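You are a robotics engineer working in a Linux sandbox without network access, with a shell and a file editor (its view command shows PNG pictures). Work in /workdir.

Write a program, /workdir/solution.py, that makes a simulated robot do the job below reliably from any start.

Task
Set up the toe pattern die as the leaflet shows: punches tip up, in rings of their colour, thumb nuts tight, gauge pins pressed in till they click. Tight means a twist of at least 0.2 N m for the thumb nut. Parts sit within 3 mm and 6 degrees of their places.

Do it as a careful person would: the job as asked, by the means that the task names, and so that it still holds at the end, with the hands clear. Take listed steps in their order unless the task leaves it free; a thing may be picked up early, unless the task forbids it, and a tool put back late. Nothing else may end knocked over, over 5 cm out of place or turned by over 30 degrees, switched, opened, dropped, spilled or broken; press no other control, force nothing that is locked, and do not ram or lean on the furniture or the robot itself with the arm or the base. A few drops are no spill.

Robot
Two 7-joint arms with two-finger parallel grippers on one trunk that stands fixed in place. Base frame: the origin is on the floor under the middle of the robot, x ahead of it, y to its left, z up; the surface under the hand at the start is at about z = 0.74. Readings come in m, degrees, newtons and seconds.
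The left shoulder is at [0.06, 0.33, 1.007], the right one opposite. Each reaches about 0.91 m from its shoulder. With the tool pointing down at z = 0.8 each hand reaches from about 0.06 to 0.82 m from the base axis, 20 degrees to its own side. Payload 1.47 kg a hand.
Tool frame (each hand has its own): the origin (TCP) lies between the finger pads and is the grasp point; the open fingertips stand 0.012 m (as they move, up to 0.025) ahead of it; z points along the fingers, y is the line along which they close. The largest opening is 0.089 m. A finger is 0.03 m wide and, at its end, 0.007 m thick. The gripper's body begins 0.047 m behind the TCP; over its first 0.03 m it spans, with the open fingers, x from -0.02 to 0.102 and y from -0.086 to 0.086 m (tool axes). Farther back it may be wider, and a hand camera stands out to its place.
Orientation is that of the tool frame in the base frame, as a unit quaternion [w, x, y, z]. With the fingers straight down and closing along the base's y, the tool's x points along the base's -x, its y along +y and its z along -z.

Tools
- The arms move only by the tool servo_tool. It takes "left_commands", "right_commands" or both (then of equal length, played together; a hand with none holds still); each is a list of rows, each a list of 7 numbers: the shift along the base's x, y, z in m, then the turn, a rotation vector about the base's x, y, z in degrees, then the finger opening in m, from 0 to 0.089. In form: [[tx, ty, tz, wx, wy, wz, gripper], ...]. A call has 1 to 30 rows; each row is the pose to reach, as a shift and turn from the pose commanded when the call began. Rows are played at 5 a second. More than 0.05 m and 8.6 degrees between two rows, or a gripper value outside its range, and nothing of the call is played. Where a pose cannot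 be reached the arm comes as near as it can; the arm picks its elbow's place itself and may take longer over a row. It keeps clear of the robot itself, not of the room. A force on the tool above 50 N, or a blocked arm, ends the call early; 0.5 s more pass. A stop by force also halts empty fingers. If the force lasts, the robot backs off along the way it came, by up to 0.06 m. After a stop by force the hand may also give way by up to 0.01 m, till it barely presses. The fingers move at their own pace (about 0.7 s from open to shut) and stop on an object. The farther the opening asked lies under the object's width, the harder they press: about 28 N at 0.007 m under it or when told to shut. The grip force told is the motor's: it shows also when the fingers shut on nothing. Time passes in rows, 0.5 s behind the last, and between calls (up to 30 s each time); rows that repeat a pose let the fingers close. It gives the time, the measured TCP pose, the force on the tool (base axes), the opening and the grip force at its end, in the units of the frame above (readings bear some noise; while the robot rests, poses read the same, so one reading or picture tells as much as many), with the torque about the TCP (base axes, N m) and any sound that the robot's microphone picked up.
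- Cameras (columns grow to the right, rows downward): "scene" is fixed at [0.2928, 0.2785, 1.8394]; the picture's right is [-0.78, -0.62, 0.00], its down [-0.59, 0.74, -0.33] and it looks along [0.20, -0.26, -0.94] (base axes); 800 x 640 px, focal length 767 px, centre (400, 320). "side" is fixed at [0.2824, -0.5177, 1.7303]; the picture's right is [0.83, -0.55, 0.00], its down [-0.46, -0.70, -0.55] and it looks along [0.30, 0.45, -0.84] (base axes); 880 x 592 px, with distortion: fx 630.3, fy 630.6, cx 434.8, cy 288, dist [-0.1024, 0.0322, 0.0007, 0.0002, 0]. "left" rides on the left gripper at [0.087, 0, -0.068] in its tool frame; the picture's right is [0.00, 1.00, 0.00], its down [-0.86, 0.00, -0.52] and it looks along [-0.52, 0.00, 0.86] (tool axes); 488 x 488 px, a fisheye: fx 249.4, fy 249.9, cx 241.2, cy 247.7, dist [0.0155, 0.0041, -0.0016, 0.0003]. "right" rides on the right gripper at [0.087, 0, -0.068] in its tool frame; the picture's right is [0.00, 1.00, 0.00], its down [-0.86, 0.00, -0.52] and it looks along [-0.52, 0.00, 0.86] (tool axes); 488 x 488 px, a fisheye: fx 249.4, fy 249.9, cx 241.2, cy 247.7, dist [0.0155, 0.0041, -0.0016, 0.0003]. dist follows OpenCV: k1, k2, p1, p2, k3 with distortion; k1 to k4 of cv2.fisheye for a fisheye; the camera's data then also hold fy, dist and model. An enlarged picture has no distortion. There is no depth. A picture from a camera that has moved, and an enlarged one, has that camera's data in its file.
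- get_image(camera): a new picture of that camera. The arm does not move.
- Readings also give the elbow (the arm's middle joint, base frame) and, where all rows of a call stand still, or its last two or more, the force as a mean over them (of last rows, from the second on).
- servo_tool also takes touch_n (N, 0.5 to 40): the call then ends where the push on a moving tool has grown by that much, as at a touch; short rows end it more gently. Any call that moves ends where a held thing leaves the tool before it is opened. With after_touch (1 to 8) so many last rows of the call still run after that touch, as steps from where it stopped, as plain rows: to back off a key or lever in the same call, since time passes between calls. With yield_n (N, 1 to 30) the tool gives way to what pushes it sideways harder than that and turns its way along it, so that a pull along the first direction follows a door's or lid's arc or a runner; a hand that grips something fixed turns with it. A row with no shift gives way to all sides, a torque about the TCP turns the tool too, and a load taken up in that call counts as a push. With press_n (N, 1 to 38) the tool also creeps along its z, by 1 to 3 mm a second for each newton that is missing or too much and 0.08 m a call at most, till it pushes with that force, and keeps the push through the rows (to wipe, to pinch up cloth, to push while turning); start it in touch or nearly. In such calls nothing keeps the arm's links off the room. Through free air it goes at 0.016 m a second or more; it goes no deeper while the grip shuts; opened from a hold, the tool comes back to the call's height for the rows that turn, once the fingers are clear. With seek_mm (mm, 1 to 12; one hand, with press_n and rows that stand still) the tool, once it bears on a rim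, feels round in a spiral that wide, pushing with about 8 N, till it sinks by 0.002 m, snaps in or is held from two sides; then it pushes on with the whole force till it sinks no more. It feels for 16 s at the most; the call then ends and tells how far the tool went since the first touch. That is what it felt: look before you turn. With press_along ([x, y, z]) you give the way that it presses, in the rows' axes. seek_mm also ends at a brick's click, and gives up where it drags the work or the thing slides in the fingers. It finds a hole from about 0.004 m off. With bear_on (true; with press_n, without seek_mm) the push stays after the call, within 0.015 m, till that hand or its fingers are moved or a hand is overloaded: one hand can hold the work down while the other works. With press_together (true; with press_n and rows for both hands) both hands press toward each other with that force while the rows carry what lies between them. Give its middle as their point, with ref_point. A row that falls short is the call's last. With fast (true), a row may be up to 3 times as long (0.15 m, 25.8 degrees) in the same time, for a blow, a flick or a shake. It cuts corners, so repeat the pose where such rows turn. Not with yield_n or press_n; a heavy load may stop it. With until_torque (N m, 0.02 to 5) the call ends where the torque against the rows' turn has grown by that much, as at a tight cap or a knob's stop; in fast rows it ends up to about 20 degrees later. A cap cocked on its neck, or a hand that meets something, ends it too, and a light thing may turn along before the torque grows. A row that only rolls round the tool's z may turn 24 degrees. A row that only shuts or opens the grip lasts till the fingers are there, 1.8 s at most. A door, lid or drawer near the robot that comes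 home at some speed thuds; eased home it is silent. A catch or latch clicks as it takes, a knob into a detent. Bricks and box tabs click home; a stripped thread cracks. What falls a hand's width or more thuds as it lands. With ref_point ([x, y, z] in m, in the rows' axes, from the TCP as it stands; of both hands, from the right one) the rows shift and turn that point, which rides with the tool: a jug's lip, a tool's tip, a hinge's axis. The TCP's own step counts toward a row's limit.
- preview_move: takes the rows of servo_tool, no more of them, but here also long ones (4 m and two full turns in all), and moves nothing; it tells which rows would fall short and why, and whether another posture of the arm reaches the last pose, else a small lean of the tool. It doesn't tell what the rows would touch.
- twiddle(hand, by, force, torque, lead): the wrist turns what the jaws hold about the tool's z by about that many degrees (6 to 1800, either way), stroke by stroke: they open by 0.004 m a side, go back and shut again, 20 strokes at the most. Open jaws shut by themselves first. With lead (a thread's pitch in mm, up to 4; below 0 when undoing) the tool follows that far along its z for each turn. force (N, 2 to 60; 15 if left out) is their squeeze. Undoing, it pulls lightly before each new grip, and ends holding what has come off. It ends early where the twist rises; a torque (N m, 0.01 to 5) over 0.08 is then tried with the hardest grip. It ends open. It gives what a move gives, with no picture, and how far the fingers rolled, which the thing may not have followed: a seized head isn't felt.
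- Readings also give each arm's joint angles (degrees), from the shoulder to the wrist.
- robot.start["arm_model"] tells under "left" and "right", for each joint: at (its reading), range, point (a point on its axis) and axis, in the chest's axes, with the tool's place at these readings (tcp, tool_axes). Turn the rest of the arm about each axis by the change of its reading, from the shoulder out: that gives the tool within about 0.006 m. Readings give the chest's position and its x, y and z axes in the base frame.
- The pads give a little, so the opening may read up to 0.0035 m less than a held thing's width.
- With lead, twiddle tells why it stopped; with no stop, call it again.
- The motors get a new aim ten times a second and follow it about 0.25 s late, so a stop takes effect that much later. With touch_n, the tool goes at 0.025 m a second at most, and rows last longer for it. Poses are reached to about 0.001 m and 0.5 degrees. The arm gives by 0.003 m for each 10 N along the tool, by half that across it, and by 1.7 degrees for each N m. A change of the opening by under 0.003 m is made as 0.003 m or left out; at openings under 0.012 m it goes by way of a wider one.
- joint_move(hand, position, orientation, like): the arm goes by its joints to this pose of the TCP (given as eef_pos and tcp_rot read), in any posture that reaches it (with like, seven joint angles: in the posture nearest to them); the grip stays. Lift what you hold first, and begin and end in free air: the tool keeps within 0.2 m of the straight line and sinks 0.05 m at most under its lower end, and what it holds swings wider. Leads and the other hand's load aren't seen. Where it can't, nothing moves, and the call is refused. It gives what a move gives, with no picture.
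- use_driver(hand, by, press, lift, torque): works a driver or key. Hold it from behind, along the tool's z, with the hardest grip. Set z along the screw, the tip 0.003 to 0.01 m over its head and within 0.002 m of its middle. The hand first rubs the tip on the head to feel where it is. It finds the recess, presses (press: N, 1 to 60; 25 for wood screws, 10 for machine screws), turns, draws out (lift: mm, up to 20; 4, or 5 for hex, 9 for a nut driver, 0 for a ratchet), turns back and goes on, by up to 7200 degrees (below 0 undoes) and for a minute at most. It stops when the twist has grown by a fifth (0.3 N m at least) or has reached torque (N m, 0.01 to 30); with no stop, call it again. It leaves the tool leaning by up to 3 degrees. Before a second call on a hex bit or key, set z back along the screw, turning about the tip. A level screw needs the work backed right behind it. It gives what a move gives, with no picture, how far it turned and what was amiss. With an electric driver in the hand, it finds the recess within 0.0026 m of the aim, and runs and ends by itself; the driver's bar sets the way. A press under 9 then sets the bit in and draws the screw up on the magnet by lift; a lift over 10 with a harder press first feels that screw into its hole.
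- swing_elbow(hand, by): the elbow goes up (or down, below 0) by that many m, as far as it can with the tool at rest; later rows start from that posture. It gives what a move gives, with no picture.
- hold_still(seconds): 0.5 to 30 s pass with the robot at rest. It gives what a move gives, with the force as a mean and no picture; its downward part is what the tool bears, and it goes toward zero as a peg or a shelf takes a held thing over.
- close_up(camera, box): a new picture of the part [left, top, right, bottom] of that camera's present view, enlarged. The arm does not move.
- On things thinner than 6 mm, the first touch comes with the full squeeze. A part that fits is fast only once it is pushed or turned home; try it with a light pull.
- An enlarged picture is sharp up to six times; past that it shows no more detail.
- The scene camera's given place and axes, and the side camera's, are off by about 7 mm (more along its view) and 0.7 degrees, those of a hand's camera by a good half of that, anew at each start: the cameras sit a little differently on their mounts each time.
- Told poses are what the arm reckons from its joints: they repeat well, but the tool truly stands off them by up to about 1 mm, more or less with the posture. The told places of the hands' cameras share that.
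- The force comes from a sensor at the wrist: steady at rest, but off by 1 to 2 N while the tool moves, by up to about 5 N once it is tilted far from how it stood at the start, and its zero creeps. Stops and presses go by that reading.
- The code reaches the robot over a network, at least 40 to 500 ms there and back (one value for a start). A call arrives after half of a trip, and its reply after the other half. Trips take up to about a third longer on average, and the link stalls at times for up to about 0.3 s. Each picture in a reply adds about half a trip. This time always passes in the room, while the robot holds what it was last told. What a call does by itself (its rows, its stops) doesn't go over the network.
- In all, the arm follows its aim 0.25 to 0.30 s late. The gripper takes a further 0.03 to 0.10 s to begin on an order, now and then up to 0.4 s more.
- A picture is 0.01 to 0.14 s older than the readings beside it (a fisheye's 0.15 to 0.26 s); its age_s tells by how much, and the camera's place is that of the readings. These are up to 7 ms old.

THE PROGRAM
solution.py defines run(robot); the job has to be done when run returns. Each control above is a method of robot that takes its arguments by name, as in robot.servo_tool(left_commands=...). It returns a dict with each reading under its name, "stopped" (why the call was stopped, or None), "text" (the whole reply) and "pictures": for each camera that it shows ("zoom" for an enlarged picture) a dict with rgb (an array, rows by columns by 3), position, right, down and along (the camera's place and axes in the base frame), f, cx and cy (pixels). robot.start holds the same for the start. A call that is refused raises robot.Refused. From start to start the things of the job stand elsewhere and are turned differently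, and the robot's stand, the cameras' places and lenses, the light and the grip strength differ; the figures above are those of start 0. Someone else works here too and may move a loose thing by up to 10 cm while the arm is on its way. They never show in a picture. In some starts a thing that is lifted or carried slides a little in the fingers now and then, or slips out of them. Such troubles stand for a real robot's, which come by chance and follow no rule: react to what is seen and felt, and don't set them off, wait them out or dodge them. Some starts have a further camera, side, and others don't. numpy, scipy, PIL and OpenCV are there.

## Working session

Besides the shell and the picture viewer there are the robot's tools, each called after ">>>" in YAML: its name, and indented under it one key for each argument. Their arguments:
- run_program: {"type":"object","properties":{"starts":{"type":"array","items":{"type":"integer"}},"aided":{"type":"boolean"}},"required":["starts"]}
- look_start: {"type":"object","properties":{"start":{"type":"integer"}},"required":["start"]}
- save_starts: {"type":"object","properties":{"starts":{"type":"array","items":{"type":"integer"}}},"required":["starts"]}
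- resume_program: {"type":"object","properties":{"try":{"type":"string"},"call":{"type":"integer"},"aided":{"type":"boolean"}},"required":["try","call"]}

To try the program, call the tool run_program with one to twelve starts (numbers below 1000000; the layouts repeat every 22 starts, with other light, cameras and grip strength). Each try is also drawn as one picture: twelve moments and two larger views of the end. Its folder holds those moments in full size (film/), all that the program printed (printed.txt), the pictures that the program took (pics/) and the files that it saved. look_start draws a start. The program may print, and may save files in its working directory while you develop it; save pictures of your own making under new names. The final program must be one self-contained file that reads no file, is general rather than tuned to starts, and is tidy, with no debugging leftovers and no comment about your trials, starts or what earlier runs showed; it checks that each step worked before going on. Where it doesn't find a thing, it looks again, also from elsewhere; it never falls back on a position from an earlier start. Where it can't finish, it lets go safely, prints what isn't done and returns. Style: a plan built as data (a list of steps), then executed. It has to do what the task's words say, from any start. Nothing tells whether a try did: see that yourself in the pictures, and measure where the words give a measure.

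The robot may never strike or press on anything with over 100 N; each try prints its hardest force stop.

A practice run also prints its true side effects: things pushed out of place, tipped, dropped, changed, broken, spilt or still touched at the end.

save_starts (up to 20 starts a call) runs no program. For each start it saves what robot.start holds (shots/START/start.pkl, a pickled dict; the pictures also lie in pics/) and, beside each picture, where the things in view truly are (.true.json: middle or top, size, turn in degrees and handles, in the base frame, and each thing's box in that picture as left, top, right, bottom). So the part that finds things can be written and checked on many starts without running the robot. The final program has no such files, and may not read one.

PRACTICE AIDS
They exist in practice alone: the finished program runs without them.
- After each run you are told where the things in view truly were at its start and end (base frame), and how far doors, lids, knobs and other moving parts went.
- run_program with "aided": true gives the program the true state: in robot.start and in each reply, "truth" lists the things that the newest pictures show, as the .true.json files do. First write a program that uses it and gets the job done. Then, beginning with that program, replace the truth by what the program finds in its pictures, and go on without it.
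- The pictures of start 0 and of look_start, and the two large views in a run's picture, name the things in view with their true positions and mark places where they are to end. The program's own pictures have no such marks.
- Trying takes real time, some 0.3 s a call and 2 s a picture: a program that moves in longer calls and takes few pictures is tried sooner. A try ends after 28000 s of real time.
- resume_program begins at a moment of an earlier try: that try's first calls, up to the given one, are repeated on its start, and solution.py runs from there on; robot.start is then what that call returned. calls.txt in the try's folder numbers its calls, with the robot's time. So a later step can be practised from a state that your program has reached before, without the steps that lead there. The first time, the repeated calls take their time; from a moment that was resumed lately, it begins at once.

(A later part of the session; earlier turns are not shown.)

View /workdir/start0/pics/000_scene.png

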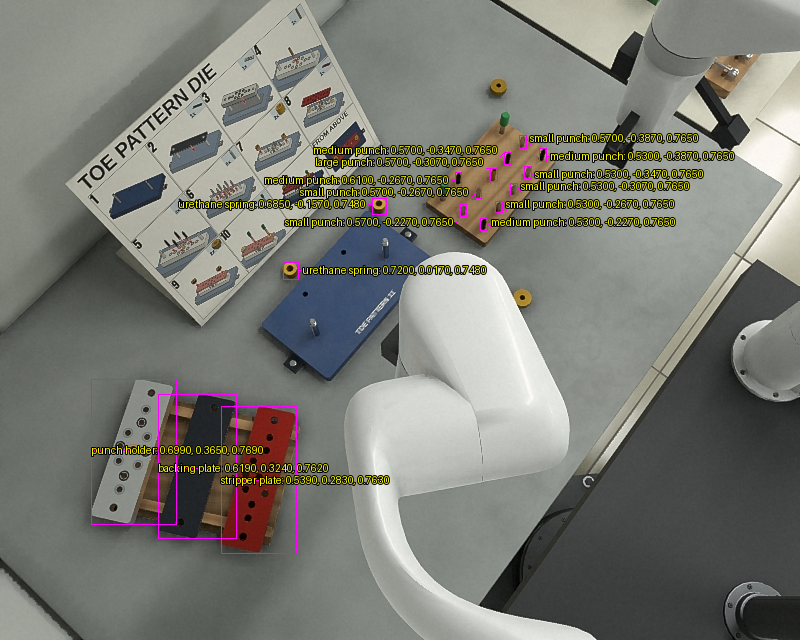

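```bash
cd /workdir && ls runs | tr '\n' ' '; echo; cat tmp/insexp2.py; cat tmp/ins.py; grep -n "state 3 " -A60 runs/020_start43/log.txt | cut -c1-260 | head -90; df -h /workdir | tail -1
```

```text
003_start0 004_start0 005_start0 006_start0 007_start0 008_start15 008_start19 008_start3 008_start6 009_start0 010_start0 011_start0 012_start0 013_start0 014_start0 015_start0 016_start0 016_start7 017_start1 017_start10 017_start11 017_start13 017_start15 017_start16 017_start17 017_start21 017_start3 017_start5 017_start6 017_start8 018_start0 018_start11 018_start15 018_start16 018_start17 018_start3 019_start15 020_start23 020_start25 020_start27 020_start28 020_start30 020_start32 020_start33 020_start35 020_start39 020_start43 021_start43 022_start43 

def _ld(self, arm, goal, target, drop):
    def foot(): return apply(H, (arm.pose @ arm.hold)[:3, 3] - target[:3, 3] - (0, 0, goal.mouth)).round(2)
    H = at(yaw=-yaw_of(arm.pose))
    for off in [(0, 9), (-3, 0), (-2.5, 0), (-2, 0), (-1.5, 0), (-1, 0), (-.5, 0), (0, 0), (.5, 0), (1, 0), (1.5, 0), (2, 0), (3, 0)] + [(-1, y) for y in (-2, -1.5, -1, -.5, .5, 1, 1.5, 2)]:
        o = apply(inverse(H), (*off, 0))
        arm.move(shifted(target, o + (0, 0, goal.mouth + 2)) @ inverse(arm.hold), stride=10)
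        a = foot()
        arm.move(raised(arm.aimed, -7), stride=3, rest=0)
        arm.play([arm.aim] * 3)
        _log('  **', off, a, foot(), arm.force)
        arm.move(raised(arm.aimed, 7), stride=4, rest=0)
    raise KeyError
Job.let_down = _ld
import re,sys,glob,ast,numpy as np
rows=[]
for d in sys.argv[1:]:
    L=open(d+'/log.txt').read().split('\n')
    kind=None
    for i,l in enumerate(L):
        if '-- choose' in l: kind=' '.join(l.split()[2:4]); stop='STOPOVER' in l
        if '-- let_down' in l and 'punch' in kind and 'holder' not in kind:
            m=re.search(r'target (\[.*?\]) drop (\S+) att (\[.*?\]) hold (\[.*?\])',l)
            tgt,drop,att,hold=[ast.literal_eval(x) for x in m.groups()]
            fits=[x for x in L[i-6:i] if ' sup ' in x]
            calls=[]
            for x in L[i+1:i+14]:
                if 'close_up' in x: break
                mm=re.search(r'#(\d+) t\d+ servo (\w) \d+ (\{.*?\})? ?p(\[.*?\]) g(\S+) F(\[.*?\])',x)
                if mm: calls.append((int(mm[1]),mm[2],mm[3] or '',np.array(ast.literal_eval(mm[4])),float(mm[5]),np.array(ast.literal_eval(mm[6])),'stopped' in x))
            held=[c for c in calls if c[4]<10]
            if len(held)<2: continue
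            conf=[x for x in L[i+1:i+24] if ' sup ' in x][:1]
            h=np.radians(att[0]); R=np.array([[np.cos(h),np.sin(h)],[-np.sin(h),np.cos(h)]])
            d0=R@(held[-1][3]-held[0][3])[:2]
            seek=any('seek' in c[2] for c in held)
            s=[re.search(r'sup (\S+)/',f)[1] for f in fits]; dd=re.search(r' d (\[.*\])',fits[0])[1]
            print(d[-7:],held[0][0],held[0][1],kind[:5],'S' if stop else ' ',f'lean {att[1]:5.1f} drop {drop:4.1f}','touch' if held[1][6] else '     ','seek' if seek else '    ',f'dz1 {held[1][3][2]-held[0][3][2]:5.1f} dz {held[-1][3][2]-held[0][3][2]:5.1f} d {d0.round(1)}',s,dd,'conf',re.search(r'sup (\S+)/',conf[0])[1] if conf else '')
279:==== state 3 at call 105, real 230 s, cpu 21 s
280-  -- choose medium punch at [441.6, -386.6, 745.0] right att [-8.0, -0.0, -0.0] cost 3.0  cpu 0.4
281-  #106 t233 servo r 1  p[616.0, -12.4, 873.0] g12.7 F[-0.3, 0.2, 0.3] j[23, 37, 8, 80, -5, 61, 3] ey-0.24 
282-      aim err [0.4, -0.7, -0.7, 0.0, 0.0, -0.0]
283-  #107 t236 servo r 14  p[446.8, -387.7, 838.0] g20.0 F[-0.4, 0.1, 0.0] j[0, -2, -8, 143, 0, 38, 0] ey-0.34 
284-      aim err [0.1, -0.2, -0.0, -0.0, 0.1, -0.1]
285-  #108 close_up {'camera': 'right', 'box': [30, 84, 308, 337]}
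286-    f0108_085_block sup 0.91/144 at [492.61, -313.1, 740.02] yaw -7.66 d [0.74, -0.33, 0.02, -0.23, 0.09, -0.02]
287-  #109 close_up {'camera': 'right', 'box': [215, 221, 262, 299]}
288-    f0109_086_large_punch sup 0.42/126 at [443.27, -386.69, 744.89] yaw -7.66 d [0.91, 0.48, -0.11, -0.08, 0.04, 0.0]
289-    f0109_087_medium_punch sup 0.88/130 at [442.45, -386.61, 744.96] yaw -7.66 d [0.08, 0.45, -0.04, -0.16, -0.18, 0.0]
290-    f0109_088_small_punch sup 0.34/138 at [441.51, -386.43, 745.11] yaw -7.66 d [-0.87, 0.5, 0.11, -0.02, -0.05, -0.0]
291-  #110 t239 servo r 1  p[447.7, -387.1, 815.1] g20.0 F[-0.3, 0.2, 0.4] j[0, 0, -8, 144, 0, 34, 0] ey-0.34 
292-      aim err [0.4, 0.0, 0.0, -0.0, -0.2, 0.0]
293-  #111 t241 servo r 6 {'touch_n': 5} p[447.3, -387.2, 792.8] g20.0 F[-0.6, 0.2, 0.1] j[0, 4, -8, 145, 1, 30, -1] ey-0.34 
294-  #112 t243 servo r 3  p[447.3, -387.5, 792.8] g8.1 F[-0.8, -0.9, 0.0] j[0, 4, -8, 145, 1, 30, -1] ey-0.34 
295-  #113 t244 servo r 3  p[447.3, -388.1, 814.7] g8.1 F[-0.4, 0.2, 0.1] j[0, 0, -8, 144, 0, 34, 0] ey-0.34 
296-      aim err [0.0, -1.0, -0.4, -0.0, -0.1, 0.1]
297-  #114 t246 servo r 3  p[446.5, -387.5, 895.5] g8.1 F[-0.3, 0.2, -0.1] j[0, -9, -8, 139, -1, 49, 0] ey-0.34 
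298-      aim err [-0.8, -0.4, -0.4, -0.0, -0.1, 0.1]
299-  #115 t251 servo r 20  p[640.9, -8.2, 854.2] g8.1 F[-0.1, 0.6, -0.2] j[23, 45, 9, 69, -7, 65, 3] ey-0.22 
300-      aim err [-0.0, -0.4, -0.4, -0.1, -0.1, -0.1]
301-  #116 close_up {'camera': 'right', 'box': [182, 234, 294, 381]}
302-    f0116_089_medium_punch sup 0.75/119 at [635.77, -10.28, 805.7] yaw 29.30 d [-0.34, 0.79, -0.68, -0.83, -0.11, -0.0]
303-  #117 close_up {'camera': 'right', 'box': [82, 159, 362, 349]}
304-    f0117_090_punch_holder sup 0.90/380 at [616.97, -9.65, 764.63] yaw -0.53 d [-0.52, 0.23, 0.63, -0.1, -0.09, -0.02]
305-  -- let_down target [635.97, -9.82, 764.66] drop 0.0 att [29.5, -0.1, 0.8] hold [-5.37, -0.77, 48.52, 179.11, -0.03, -0.26]
306-  #118 t254 servo r 4  p[641.1, -8.7, 835.2] g8.1 F[-0.2, 0.4, 0.0] j[22, 47, 9, 70, -6, 63, 2] ey-0.22 
307-      aim err [-0.3, -0.3, 0.0, -0.1, -0.1, -0.1]
308-  #119 t255 servo r 10 {'touch_n': 6} p[641.3, -7.9, 828.6] g8.1 F[-0.8, 0.5, 0.1] j[22, 47, 9, 70, -6, 62, 2] ey-0.22 ["stopped in row 6 (right hand): the force on the tool changed by as much as was asked; the commanded pose now lies on the row's line, as
309-  #120 t274 servo r 10 {'press_n': 8, 'press_along': [0, 0, -1], 'seek_mm': 3} p[639.9, -9.0, 810.0] g8.1 F[1.6, -0.6, 9.9] j[23, 47, 8, 73, -7, 58, 3] ey-0.22 ['the right tool went since the first touch: [-0.0012, -0.0008, -0.0016]']
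310-  #121 t276 servo r 3  p[639.9, -9.0, 810.1] g12.7 F[-0.2, 0.3, 0.5] j[23, 47, 8, 73, -7, 58, 3] ey-0.22 
311-  #122 t278 servo r 4  p[636.0, -9.3, 846.4] g12.7 F[-0.3, 0.3, 0.1] j[22, 45, 9, 71, -6, 63, 2] ey-0.23 
312-      aim err [0.0, 0.0, 0.0, 0.0, 0.0, 0.0]
313-  #123 close_up {'camera': 'right', 'box': [191, 202, 291, 330]}
314-    f0123_091_medium_punch sup 0.68/124 at [636.0, -10.01, 763.89] yaw 29.49 d [-0.41, 0.27, -0.11, -0.12, -0.57, 0.0]
315-==== state 4 at call 123, real 287 s, cpu 22 s
316-  -- choose medium punch at [463.6, -228.5, 745.0] right att [7.0, -0.0, -0.0] cost 3.3  cpu 0.6
317-  #124 t281 servo r 1  p[636.0, -9.1, 872.9] g12.7 F[-0.3, 0.8, -0.1] j[22, 43, 9, 69, -6, 67, 2] ey-0.23 
318-      aim err [0.0, 0.2, -0.6, 0.0, 0.0, 0.0]
319-  #125 t285 servo r 11  p[459.3, -228.9, 838.3] g20.0 F[0.1, 0.5, -0.1] j[10, 0, 3, 139, 0, 39, 7] ey-0.32 
320-      aim err [0.3, 0.1, 0.1, -0.1, 0.1, 0.1]
321-  #126 close_up {'camera': 'right', 'box': [182, 50, 458, 344]}
322-    f0126_092_block sup 0.93/144 at [491.14, -312.31, 740.42] yaw -7.77 d [-1.56, 0.58, 0.42, -0.23, 0.03, -0.11]
323-  #127 close_up {'camera': 'right', 'box': [211, 208, 266, 293]}
324-    f0127_093_large_punch sup 0.42/125 at [463.46, -227.46, 744.88] yaw -7.77 d [1.1, 0.33, -0.12, -0.02, 0.02, 0.0]
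325-    f0127_094_medium_punch sup 0.82/130 at [462.57, -227.6, 744.9] yaw -7.77 d [0.24, 0.07, -0.1, -0.15, -0.18, 0.0]
326-    f0127_095_small_punch sup 0.32/139 at [461.66, -227.61, 745.08] yaw -7.77 d [-0.67, -0.07, 0.08, 0.06, -0.04, 0.0]
327-  #128 t287 servo r 1  p[458.0, -228.2, 815.2] g20.0 F[-0.2, 0.5, 0.2] j[10, 4, 3, 140, 0, 35, 7] ey-0.31 
328-      aim err [0.5, -0.1, 0.2, -0.1, -0.0, 0.3]
329-  #129 t289 servo r 6 {'touch_n': 5} p[457.1, -228.1, 792.6] g20.0 F[-0.5, 0.3, 0.6] j[10, 7, 3, 141, 0, 31, 7] ey-0.31 
330-  #130 t291 servo r 3  p[457.1, -228.4, 792.7] g8.1 F[-0.3, -0.3, 0.4] j[10, 7, 3, 141, 0, 31, 7] ey-0.31 
331-  #131 t292 servo r 3  p[457.3, -228.2, 815.0] g8.1 F[-0.2, 0.2, -0.2] j[10, 3, 3, 140, 0, 35, 7] ey-0.31 
332-      aim err [-0.2, -0.1, 0.0, -0.1, -0.0, 0.3]
333-  #132 t294 servo r 3  p[457.7, -228.2, 895.6] g8.1 F[-0.1, 0.6, -0.2] j[10, -5, 3, 136, 0, 49, 6] ey-0.32 
334-      aim err [0.2, -0.1, -0.2, -0.1, -0.0, 0.3]
335-  #133 t298 servo r 14  p[594.1, -12.3, 854.6] g8.1 F[-0.3, 0.5, 0.1] j[22, 35, 11, 86, -7, 58, 5] ey-0.24 
336-      aim err [0.2, 0.1, -0.1, 0.0, 0.2, 0.2]
337-  #134 close_up {'camera': 'right', 'box': [177, 219, 297, 371]}
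338-    f0134_096_medium_punch sup 0.69/129 at [597.56, -9.23, 806.38] yaw 29.43 d [-1.11, 0.69, -0.42, -0.83, 0.25, 0.0]
339-  #135 close_up {'camera': 'right', 'box': [88, 96, 398, 319]}
/dev/vda        252G  4.0G   78G   5% /
```

```bash
cd /workdir && cat runs/01[6-9]*/log.txt runs/02*/log.txt | grep -o "ey-\?[0-9.]* \[.*" | sed 's/^ey[-0-9.]* //; s/[0-9.-]\+/N/g' | sort | uniq -c | sort -rn | cut -c1-420 | head -40
```

```text
    110 ['stops so far: N, the hardest at N N']
    100 ["stopped in row N (right hand): the force on the tool changed by as much as was asked; the commanded pose now lies on the row's line, as far along as the tool got"]
     63 ['the right tool went since the first touch: [N, N, N]', 'stopped in row N (right hand): it sank and bears again, or is held from two sides; the commanded pose is now the measured one']
     20 ['the right tool went since the first touch: [N, N, N]']
     18 ['stops so far: N']
     18 ['right hand out of reach, approached as far as the arm can: row N (row N: joint N at its end (N is at the shoulder); short by N m and N degrees)']
     18 ['fingers rolled: N', 'strokes: N']
      9 ['fingers rolled: N', 'strokes: N', 'stopped: the twist at the wrist rose to the torque asked for']
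      8 ['heard: snap']
      8 ["stopped in row N (left hand): the force on the tool changed by as much as was asked; the commanded pose now lies on the row's line, as far along as the tool got"]
      4 ['the left tool went since the first touch: [N, N, N]', 'stopped in row N (left hand): it sank and bears again, or is held from two sides; the commanded pose is now the measured one']
      4 ['stops so far: N, the hardest at N N', 'stopped in row N (right hand): the force on the tool passed its limit at N N (the readings are from after the stop); the commanded pose is now the measured one']
      4 ['stopped in row N (right hand): the held thing left the tool; the commanded pose is now the measured one']
      4 ['right hand out of reach, approached as far as the arm can: row N (row N: the arm is stretched; short by N m and N degrees)', 'the right tool went since the first touch: [N, N, N]']
      2 ['the right tool went since the first touch: [N, N, N]', 'stops so far: N, the hardest at N N', 'stopped in row N (right hand): the force on the tool passed its limit at N N (the readings are from after the stop); the commanded pose is now the measured one']
      2 ['the right tool went since the first touch: [N, N, N]', 'stops so far: N, the hardest at N N', 'stopped in row N (right hand): it sank and bears again, or is held from two sides; the commanded pose is now the measured one']
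      2 ['stops so far: N, the hardest at N N', "stopped in row N (right hand): the force on the tool changed by as much as was asked; the commanded pose now lies on the row's line, as far along as the tool got"]
      2 ['stopped in row N (left hand): the held thing left the tool; the commanded pose is now the measured one']
      1 ['the right tool went since the first touch: [N, N, N]', 'heard: snap']
      1 ['the left tool went since the first touch: [N, N, N]']
      1 ['the left forearm leant on something, up to N N', 'stops so far: N', 'stopped in row N (left hand): the arm was blocked (forearm on something outside); the commanded pose is now the measured one']
      1 ['left hand out of reach, approached as far as the arm can: row N (row N: the arm is stretched; short by N m and N degrees)']
      1 ['heard: thud', 'stopped in row N (right hand): the held thing left the tool; the commanded pose is now the measured one']
      1 ['heard: thud', 'stopped in row N (left hand): the held thing left the tool; the commanded pose is now the measured one']
```

```bash
cd /workdir && grep -h "out of reach" runs/01[6-9]*/log.txt runs/02*/log.txt | cut -c1-330 | head -30; grep -h -B6 -A3 "held thing left" runs/01[6-9]*/log.txt runs/02*/log.txt | cut -c1-200 | head -90
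```

```text
  #380 t1066 servo r 18  p[712.2, 13.3, 918.4] g13.9 F[0.3, -0.5, -0.1] j[175, -74, -93, 56, -81, 82, 24] ey-0.30 ['right hand out of reach, approached as far as the arm can: row 13 (row 13: joint 1 at its end (1 is at the shoulder); short by 0.022 m and 1.0 degrees)']
  #406 t1105 servo r 19  p[710.3, 14.6, 918.8] g13.9 F[-0.1, -0.4, 0.0] j[175, -75, -91, 57, -83, 83, 24] ey-0.30 ['right hand out of reach, approached as far as the arm can: row 14 (row 14: joint 1 at its end (1 is at the shoulder); short by 0.021 m and 1.0 degrees)']
  #366 t862 servo l 20  p[694.0, 23.3, 878.0] g44.1 F[-0.2, -0.3, 0.8] j[19, 70, 24, 21, -18, 91, -113] ey0.21 ['left hand out of reach, approached as far as the arm can: row 8 (row 8: the arm is stretched; short by 0.007 m and 7.0 degrees)']
  #174 t343 servo r 10 {'press_n': 8, 'press_along': [0, 0, -1], 'seek_mm': 3} p[722.3, 49.9, 825.3] g8.1 F[2.1, -3.0, 9.1] j[25, 67, 12, 38, -15, 63, 16] ey-0.19 ['right hand out of reach, approached as far as the arm can: row 10 (row 10: the arm is stretched; short by 0.0 m and 0.0 degrees)', 'the right tool went since the fir
  #315 t592 servo r 10 {'press_n': 8, 'press_along': [0, 0, -1], 'seek_mm': 3} p[718.6, 49.4, 830.2] g8.1 F[0.4, 0.3, 7.8] j[31, 77, -3, 19, 2, 74, 15] ey-0.18 ['right hand out of reach, approached as far as the arm can: row 10 (row 10: the arm is stretched; short by 0.0 m and 0.0 degrees)', 'the right tool went since the first 
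  #317 t610 servo r 10 {'press_n': 8, 'press_along': [0, 0, -1], 'seek_mm': 3} p[721.3, 50.7, 827.6] g8.1 F[-1.4, -4.6, 8.4] j[30, 75, -2, 23, 0, 71, 14] ey-0.18 ['right hand out of reach, approached as far as the arm can: row 10 (row 10: the arm is stretched; short by 0.0 m and 0.0 degrees)', 'the right tool went since the firs
  #319 t629 servo r 10 {'press_n': 8, 'press_along': [0, 0, -1], 'seek_mm': 3} p[718.7, 46.7, 826.1] g8.1 F[2.4, 2.6, 7.4] j[30, 85, -2, 4, 0, 79, 12] ey-0.18 ['right hand out of reach, approached as far as the arm can: row 10 (row 10: the arm is stretched; short by 0.0 m and 0.0 degrees)', 'the right tool went since the first t
  #323 t635 servo r 16  p[704.6, 25.4, 896.7] g8.1 F[0.1, 0.2, 0.6] j[29, 83, -2, -3, 0, 90, 13] ey-0.19 ['right hand out of reach, approached as far as the arm can: row 2 (row 2: joint 4 at its end (1 is at the shoulder); short by 0.015 m and 0.0 degrees)']
  #325 t637 servo r 16  p[706.0, 22.4, 897.7] g8.1 F[0.1, 0.1, 0.6] j[28, 83, -2, -3, 0, 90, 12] ey-0.19 ['right hand out of reach, approached as far as the arm can: row 2 (row 2: joint 4 at its end (1 is at the shoulder); short by 0.025 m and 1.0 degrees)']
  #328 t638 servo r 30  p[706.1, 20.4, 897.3] g8.1 F[0.0, -0.1, 0.7] j[28, 83, -2, -4, 0, 91, 12] ey-0.19 ['right hand out of reach, approached as far as the arm can: row 1 (row 1: joint 4 at its end (1 is at the shoulder); short by 0.008 m and 0.0 degrees)']
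  #331 t641 servo r 16  p[706.4, 19.3, 897.6] g8.1 F[0.0, 0.1, 0.5] j[28, 83, -2, -3, 0, 91, 12] ey-0.19 ['right hand out of reach, approached as far as the arm can: row 2 (row 2: joint 4 at its end (1 is at the shoulder); short by 0.025 m and 1.0 degrees)']
  #334 t643 servo r 30  p[707.2, 17.2, 897.4] g8.1 F[0.2, 0.2, 0.3] j[28, 83, -2, -3, 0, 91, 12] ey-0.19 ['right hand out of reach, approached as far as the arm can: row 1 (row 1: joint 4 at its end (1 is at the shoulder); short by 0.008 m and 0.0 degrees)']
  #337 t646 servo r 15  p[707.2, 14.9, 897.3] g8.1 F[0.0, 0.2, 0.3] j[28, 82, -2, -3, 0, 91, 12] ey-0.19 ['right hand out of reach, approached as far as the arm can: row 2 (row 2: joint 4 at its end (1 is at the shoulder); short by 0.028 m and 1.0 degrees)']
  #340 t647 servo r 30  p[708.0, 12.9, 896.2] g8.1 F[0.0, 0.1, 0.5] j[28, 82, -2, -3, 0, 91, 12] ey-0.19 ['right hand out of reach, approached as far as the arm can: row 1 (row 1: joint 4 at its end (1 is at the shoulder); short by 0.008 m and 0.0 degrees)']
  #342 t650 servo r 15  p[708.7, 11.5, 896.4] g8.1 F[0.0, 0.3, 0.6] j[28, 83, -2, -3, 0, 91, 12] ey-0.19 ['right hand out of reach, approached as far as the arm can: row 2 (row 2: joint 4 at its end (1 is at the shoulder); short by 0.027 m and 1.0 degrees)']
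  #345 t651 servo r 30  p[709.5, 10.4, 896.5] g8.1 F[-0.3, 0.3, 0.9] j[27, 83, -2, -3, 0, 91, 12] ey-0.19 ['right hand out of reach, approached as far as the arm can: row 1 (row 1: joint 4 at its end (1 is at the shoulder); short by 0.008 m and 0.0 degrees)']
  #347 t653 servo r 15  p[709.6, 7.3, 896.5] g8.1 F[-0.2, 0.2, 0.6] j[27, 83, -2, -4, 0, 92, 12] ey-0.19 ['right hand out of reach, approached as far as the arm can: row 2 (row 2: joint 4 at its end (1 is at the shoulder); short by 0.027 m and 1.0 degrees)']
  #350 t654 servo r 30  p[710.4, 6.1, 896.7] g8.1 F[-0.1, 0.1, 0.8] j[27, 83, -2, -4, 0, 92, 12] ey-0.19 ['right hand out of reach, approached as far as the arm can: row 1 (row 1: joint 4 at its end (1 is at the shoulder); short by 0.008 m and 0.0 degrees)']
  #352 t657 servo r 15  p[710.9, 4.5, 896.9] g8.1 F[0.1, 0.0, 0.5] j[27, 82, -2, -2, 0, 91, 12] ey-0.19 ['right hand out of reach, approached as far as the arm can: row 2 (row 2: joint 4 at its end (1 is at the shoulder); short by 0.027 m and 1.0 degrees)']
  #355 t658 servo r 30  p[710.6, 2.1, 896.1] g8.1 F[0.1, 0.2, 0.7] j[27, 83, -2, -3, 0, 92, 11] ey-0.20 ['right hand out of reach, approached as far as the arm can: row 1 (row 1: joint 4 at its end (1 is at the shoulder); short by 0.008 m and 0.0 degrees)']
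  #357 t661 servo r 15  p[711.6, 0.5, 896.9] g8.1 F[-0.1, 0.1, 0.4] j[27, 82, -2, -3, 0, 92, 11] ey-0.20 ['right hand out of reach, approached as far as the arm can: row 2 (row 2: joint 4 at its end (1 is at the shoulder); short by 0.026 m and 1.0 degrees)']
  #360 t662 servo r 29  p[712.0, -1.0, 896.9] g8.1 F[0.2, 0.1, 0.4] j[27, 82, -2, -3, 0, 92, 12] ey-0.20 ['right hand out of reach, approached as far as the arm can: row 1 (row 1: joint 4 at its end (1 is at the shoulder); short by 0.008 m and 0.0 degrees)']
  #361 t663 servo r 19  p[711.9, -2.6, 897.6] g8.1 F[0.2, 0.3, 0.7] j[27, 83, -2, -4, 0, 92, 12] ey-0.20 ['right hand out of reach, approached as far as the arm can: row 2 (row 2: joint 4 at its end (1 is at the shoulder); short by 0.028 m and 2.0 degrees)']
  #167 t312 servo r 1  p[479.6, -443.4, 815.0] g19.8 F[0.0, 0.0, 0.0] j[-71, 14, 56, 134, -19, 38, 18] ey-0.41 
      aim err [1.1, 0.0, -0.1, 0.1, -0.0, -0.4]
  #168 t314 servo r 6 {'touch_n': 5} p[478.5, -443.5, 792.9] g19.8 F[-0.2, -0.2, 0.0] j[-68, 17, 52, 135, -24, 35, 21] ey-0.43 
  #169 t316 servo r 3  p[478.5, -443.5, 792.9] g8.0 F[-0.1, -0.3, 0.1] j[-68, 17, 52, 135, -24, 35, 21] ey-0.43 
  #170 t317 servo r 3  p[478.7, -443.1, 814.8] g8.0 F[-0.3, -0.4, -0.5] j[-71, 14, 55, 134, -18, 38, 17] ey-0.41 
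      aim err [0.2, 0.3, -0.3, 0.1, -0.4, -0.1]
  #171 t320 servo r 21  p[556.1, -328.7, 895.7] g0.0 F[0.0, -0.1, -0.4] j[-60, 21, 65, 116, -23, 56, -9] ey-0.42 ['stopped in row 9 (right hand): the held thing left the tool; the commanded pose is no
      aim err [0.0, 0.0, 0.0, 0.0, 0.0, 0.0]
>> Setback: the small punch slipped out of the fingers
  #172 t321 servo l 3  p[490.2, 160.6, 1040.1] g89.0 F[-0.1, 0.2, -0.5] j[-41, -44, 56, 134, 39, 46, -5] ey0.17 
--
  #135 t268 servo r 6 {'touch_n': 5} p[527.6, -284.4, 792.5] g19.5 F[0.2, 0.6, 0.2] j[14, 16, -9, 128, 4, 35, -2] ey-0.30 
  #136 t270 servo r 3  p[527.5, -284.6, 792.4] g8.1 F[0.4, -0.2, 0.3] j[14, 16, -9, 128, 4, 35, -2] ey-0.30 
  #137 t271 servo r 3  p[528.0, -284.6, 815.1] g8.1 F[0.4, 0.0, 0.0] j[14, 13, -9, 127, 3, 38, -2] ey-0.31 
      aim err [-0.1, 0.4, 0.1, -0.2, 0.1, -0.1]
  #138 t272 servo r 3  p[527.4, -284.5, 895.8] g8.1 F[0.3, 0.2, 0.3] j[15, 4, -9, 123, 1, 51, 0] ey-0.32 
      aim err [-0.7, 0.5, 0.3, -0.2, -0.0, -0.1]
  #139 t274 servo r 17  p[557.3, -202.4, 895.2] g0.0 F[0.1, 0.4, 0.2] j[19, 12, -5, 113, 1, 53, 2] ey-0.30 ['heard: thud', 'stopped in row 5 (right hand): the held thing left the tool; the commanded p
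>> the medium punch slipped out of the fingers [557.0, -202.0, 895.0]
      aim err [0.0, 0.0, 0.0, 0.0, 0.0, 0.0]
==== state 54 at call 139, real 241 s, cpu 22 s
--
    f0184_112_medium_punch sup 0.42/130 at [560.02, -123.89, 744.79] yaw 5.37 d [2.04, -1.78, -0.21, 0.24, -0.21, 0.0]
    f0184_113_small_punch sup 0.72/138 at [557.79, -122.32, 744.95] yaw 5.38 d [-0.04, -0.01, -0.05, -0.17, -0.18, -0.0]
  #185 t357 servo l 1  p[558.7, -121.7, 815.6] g20.3 F[0.2, -0.5, 0.2] j[24, 53, 29, 67, -25, 64, 14] ey0.20 
      aim err [1.1, 0.5, 0.5, 0.0, -0.2, -0.1]
  #186 t359 servo l 6 {'touch_n': 5} p[558.0, -122.2, 793.7] g20.3 F[0.0, 0.0, 0.2] j[24, 55, 28, 68, -26, 62, 15] ey0.20 
  #187 t361 servo l 3  p[558.1, -122.0, 793.8] g8.1 F[0.1, 0.0, 0.3] j[24, 55, 28, 68, -26, 62, 15] ey0.20 
  #188 t362 servo l 3  p[558.2, -122.8, 815.9] g0.0 F[0.2, -0.2, 0.0] j[24, 53, 29, 67, -25, 64, 14] ey0.20 ['stopped in row 3 (left hand): the held thing left the tool; the commanded pose is now the 
>> the small punch slipped out of the fingers [558.0, -123.0, 816.0]
      aim err [0.0, 0.0, 0.0, 0.0, 0.0, 0.0]
==== state 57 at call 188, real 324 s, cpu 26 s
--
  #336 t633 servo r 1  p[672.4, -192.3, 794.1] g44.5 F[0.3, 0.3, 0.3] j[1, 34, 11, 104, -12, 26, 6] ey-0.31 
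      aim err [0.5, 0.4, 0.2, 0.1, 0.0, -0.4]
  #337 t635 servo r 6 {'touch_n': 5} p[671.8, -193.1, 772.0] g44.5 F[0.3, 0.4, 0.4] j[2, 37, 10, 104, -13, 24, 6] ey-0.31 
  #338 t637 servo r 3  p[671.8, -193.1, 772.2] g27.3 F[0.3, 0.3, 0.4] j[2, 37, 10, 104, -13, 24, 6] ey-0.31 
  #339 t638 servo r 3  p[672.0, -193.0, 794.2] g27.3 F[0.5, 0.4, -0.3] j[1, 34, 11, 104, -12, 26, 6] ey-0.31 
      aim err [0.1, -0.3, 0.3, -0.0, 0.0, -0.3]
  #340 t640 servo r 3  p[672.2, -192.1, 880.7] g0.0 F[0.6, 0.3, 0.2] j[0, 26, 13, 102, -9, 37, 3] ey-0.32 ['stopped in row 3 (right hand): the held thing left the tool; the commanded pose is now the m
>> the thumb nut slipped out of the fingers [672.0, -192.0, 881.0]
      aim err [0.0, 0.0, 0.0, 0.0, 0.0, 0.0]
==== state 66 at call 340, real 597 s, cpu 36 s
--
    f0089_084_medium_punch sup 0.72/130 at [582.21, -222.05, 744.93] yaw -0.39 d [-0.04, -0.17, -0.07, -0.09, -0.03, 0.0]
    f0089_085_small_punch sup 0.36/136 at [581.3, -222.22, 745.06] yaw -0.39 d [-0.95, -0.35, 0.06, -0.03, -0.01, 0.0]
  #90 t205 servo r 1  p[586.4, -220.4, 815.4] g19.8 F[0.0, 0.2, 0.0] j[-11, 25, 24, 113, -14, 42, 7] ey-0.34 
      aim err [-0.3, 0.4, 0.2, 0.2, -0.0, 0.2]
  #91 t207 servo r 6 {'touch_n': 5} p[587.2, -220.3, 793.0] g19.8 F[0.2, 0.2, 0.0] j[-10, 27, 23, 114, -16, 39, 8] ey-0.34 
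  #92 t209 servo r 3  p[587.2, -220.2, 793.2] g8.0 F[0.3, 0.4, -0.2] j[-10, 27, 23, 114, -16, 39, 8] ey-0.34 
  #93 t211 servo r 3  p[586.6, -220.6, 815.1] g0.0 F[0.0, 0.2, -0.2] j[-10, 25, 23, 113, -14, 42, 7] ey-0.34 ['stopped in row 3 (right hand): the held thing left the tool; the commanded pose is now th
>> the medium punch slipped out of the fingers [587.0, -221.0, 815.0]
      aim err [0.0, 0.0, 0.0, 0.0, 0.0, 0.0]
==== state 53 at call 93, real 192 s, cpu 20 s
--
  #41 t94 servo l 1  p[563.8, 223.2, 800.6] g72.0 F[0.1, 0.0, -0.1] j[6, 21, 4, 120, 2, 36, -59] ey0.31 
      aim err [-0.1, -0.1, 0.6, 0.0, -0.2, 0.1]
  #42 t96 servo l 6 {'touch_n': 5} p[563.5, 223.5, 777.7] g72.0 F[0.0, 0.2, 0.0] j[6, 23, 4, 120, 2, 33, -59] ey0.31 
  #43 t98 servo l 3  p[563.6, 223.6, 777.9] g56.0 F[0.0, -0.1, 0.0] j[6, 23, 4, 120, 2, 33, -59] ey0.31 
  #44 t100 servo l 3  p[564.7, 223.4, 802.9] g56.5 F[0.4, -0.4, 0.0] j[6, 20, 4, 120, 2, 36, -59] ey0.31 
      aim err [0.8, 0.1, 2.9, 0.1, -0.1, 0.2]
  #45 t100 servo l 3  p[564.2, 223.5, 806.9] g0.0 F[0.0, -0.2, 0.3] j[6, 20, 4, 120, 2, 37, -59] ey0.31 ['stopped in row 1 (left hand): the held thing left the tool; the commanded pose is now the meas
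>> the backing plate slipped out of the fingers [564.0, 224.0, 807.0]
      aim err [0.0, 0.0, 0.0, 0.0, 0.0, 0.0]
==== state 50 at call 45, real 106 s, cpu 18 s
--
    f0110_091_medium_punch sup 0.87/135 at [487.07, -221.77, 744.91] yaw -1.36 d [-0.07, -0.06, -0.09, -0.07, -0.23, 0.0]
    f0110_092_small_punch sup 0.29/143 at [486.15, -222.02, 745.11] yaw -1.36 d [-0.98, -0.33, 0.11, -0.05, -0.06, -0.0]
  #111 t225 servo r 1  p[482.4, -223.0, 814.9] g20.0 F[0.2, 0.5, 0.0] j[-34, 12, 48, 135, -15, 37, 11] ey-0.35 
      aim err [0.4, -0.1, -0.1, 0.1, -0.0, -0.1]
  #112 t227 servo r 6 {'touch_n': 5} p[481.9, -222.5, 793.2] g20.0 F[0.1, 0.2, -0.3] j[-31, 15, 45, 135, -20, 34, 15] ey-0.36 
  #113 t229 servo r 3  p[481.9, -222.7, 793.3] g8.0 F[0.0, -1.2, -0.4] j[-31, 15, 45, 135, -20, 34, 15] ey-0.36 
  #114 t230 servo r 3  p[482.1, -222.3, 815.2] g0.0 F[-0.1, 0.6, -0.7] j[-33, 11, 47, 135, -14, 37, 11] ey-0.35 ['stopped in row 3 (right hand): the held thing left the tool; the commanded pose is now
>> the medium punch slipped out of the fingers [482.0, -222.0, 815.0]
      aim err [0.0, 0.0, 0.0, 0.0, 0.0, 0.0]
==== state 54 at call 114, real 237 s, cpu 22 s
--
>> Setback: there is no place to put the small punch down
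>> Setback: there is no place to put the small punch down
>> Setback: there is no place to put the small punch down
==== state 7 at call 322, real 559 s, cpu 62 s
  #323 t570 servo l 1  p[616.8, 146.9, 896.8] g8.0 F[0.0, 0.4, 0.9] j[0, 26, 20, 94, -10, 60, -65] ey0.31 
      aim err [-0.4, 0.3, 0.2, 0.2, 0.0, -0.2]
  #324 t573 servo l 20  p[536.8, 281.1, 986.6] g0.0 F[0.0, 0.3, 0.9] j[-12, -10, 14, 129, 17, 45, -42] ey0.32 ['heard: thud', 'stopped in row 12 (left hand): the held thing left the tool; the commande
>> the small punch slipped out of the fingers [537.0, 281.0, 987.0]
      aim err [0.0, 0.0, 0.0, 0.0, 0.0, 0.0]
>>  withdraw
```

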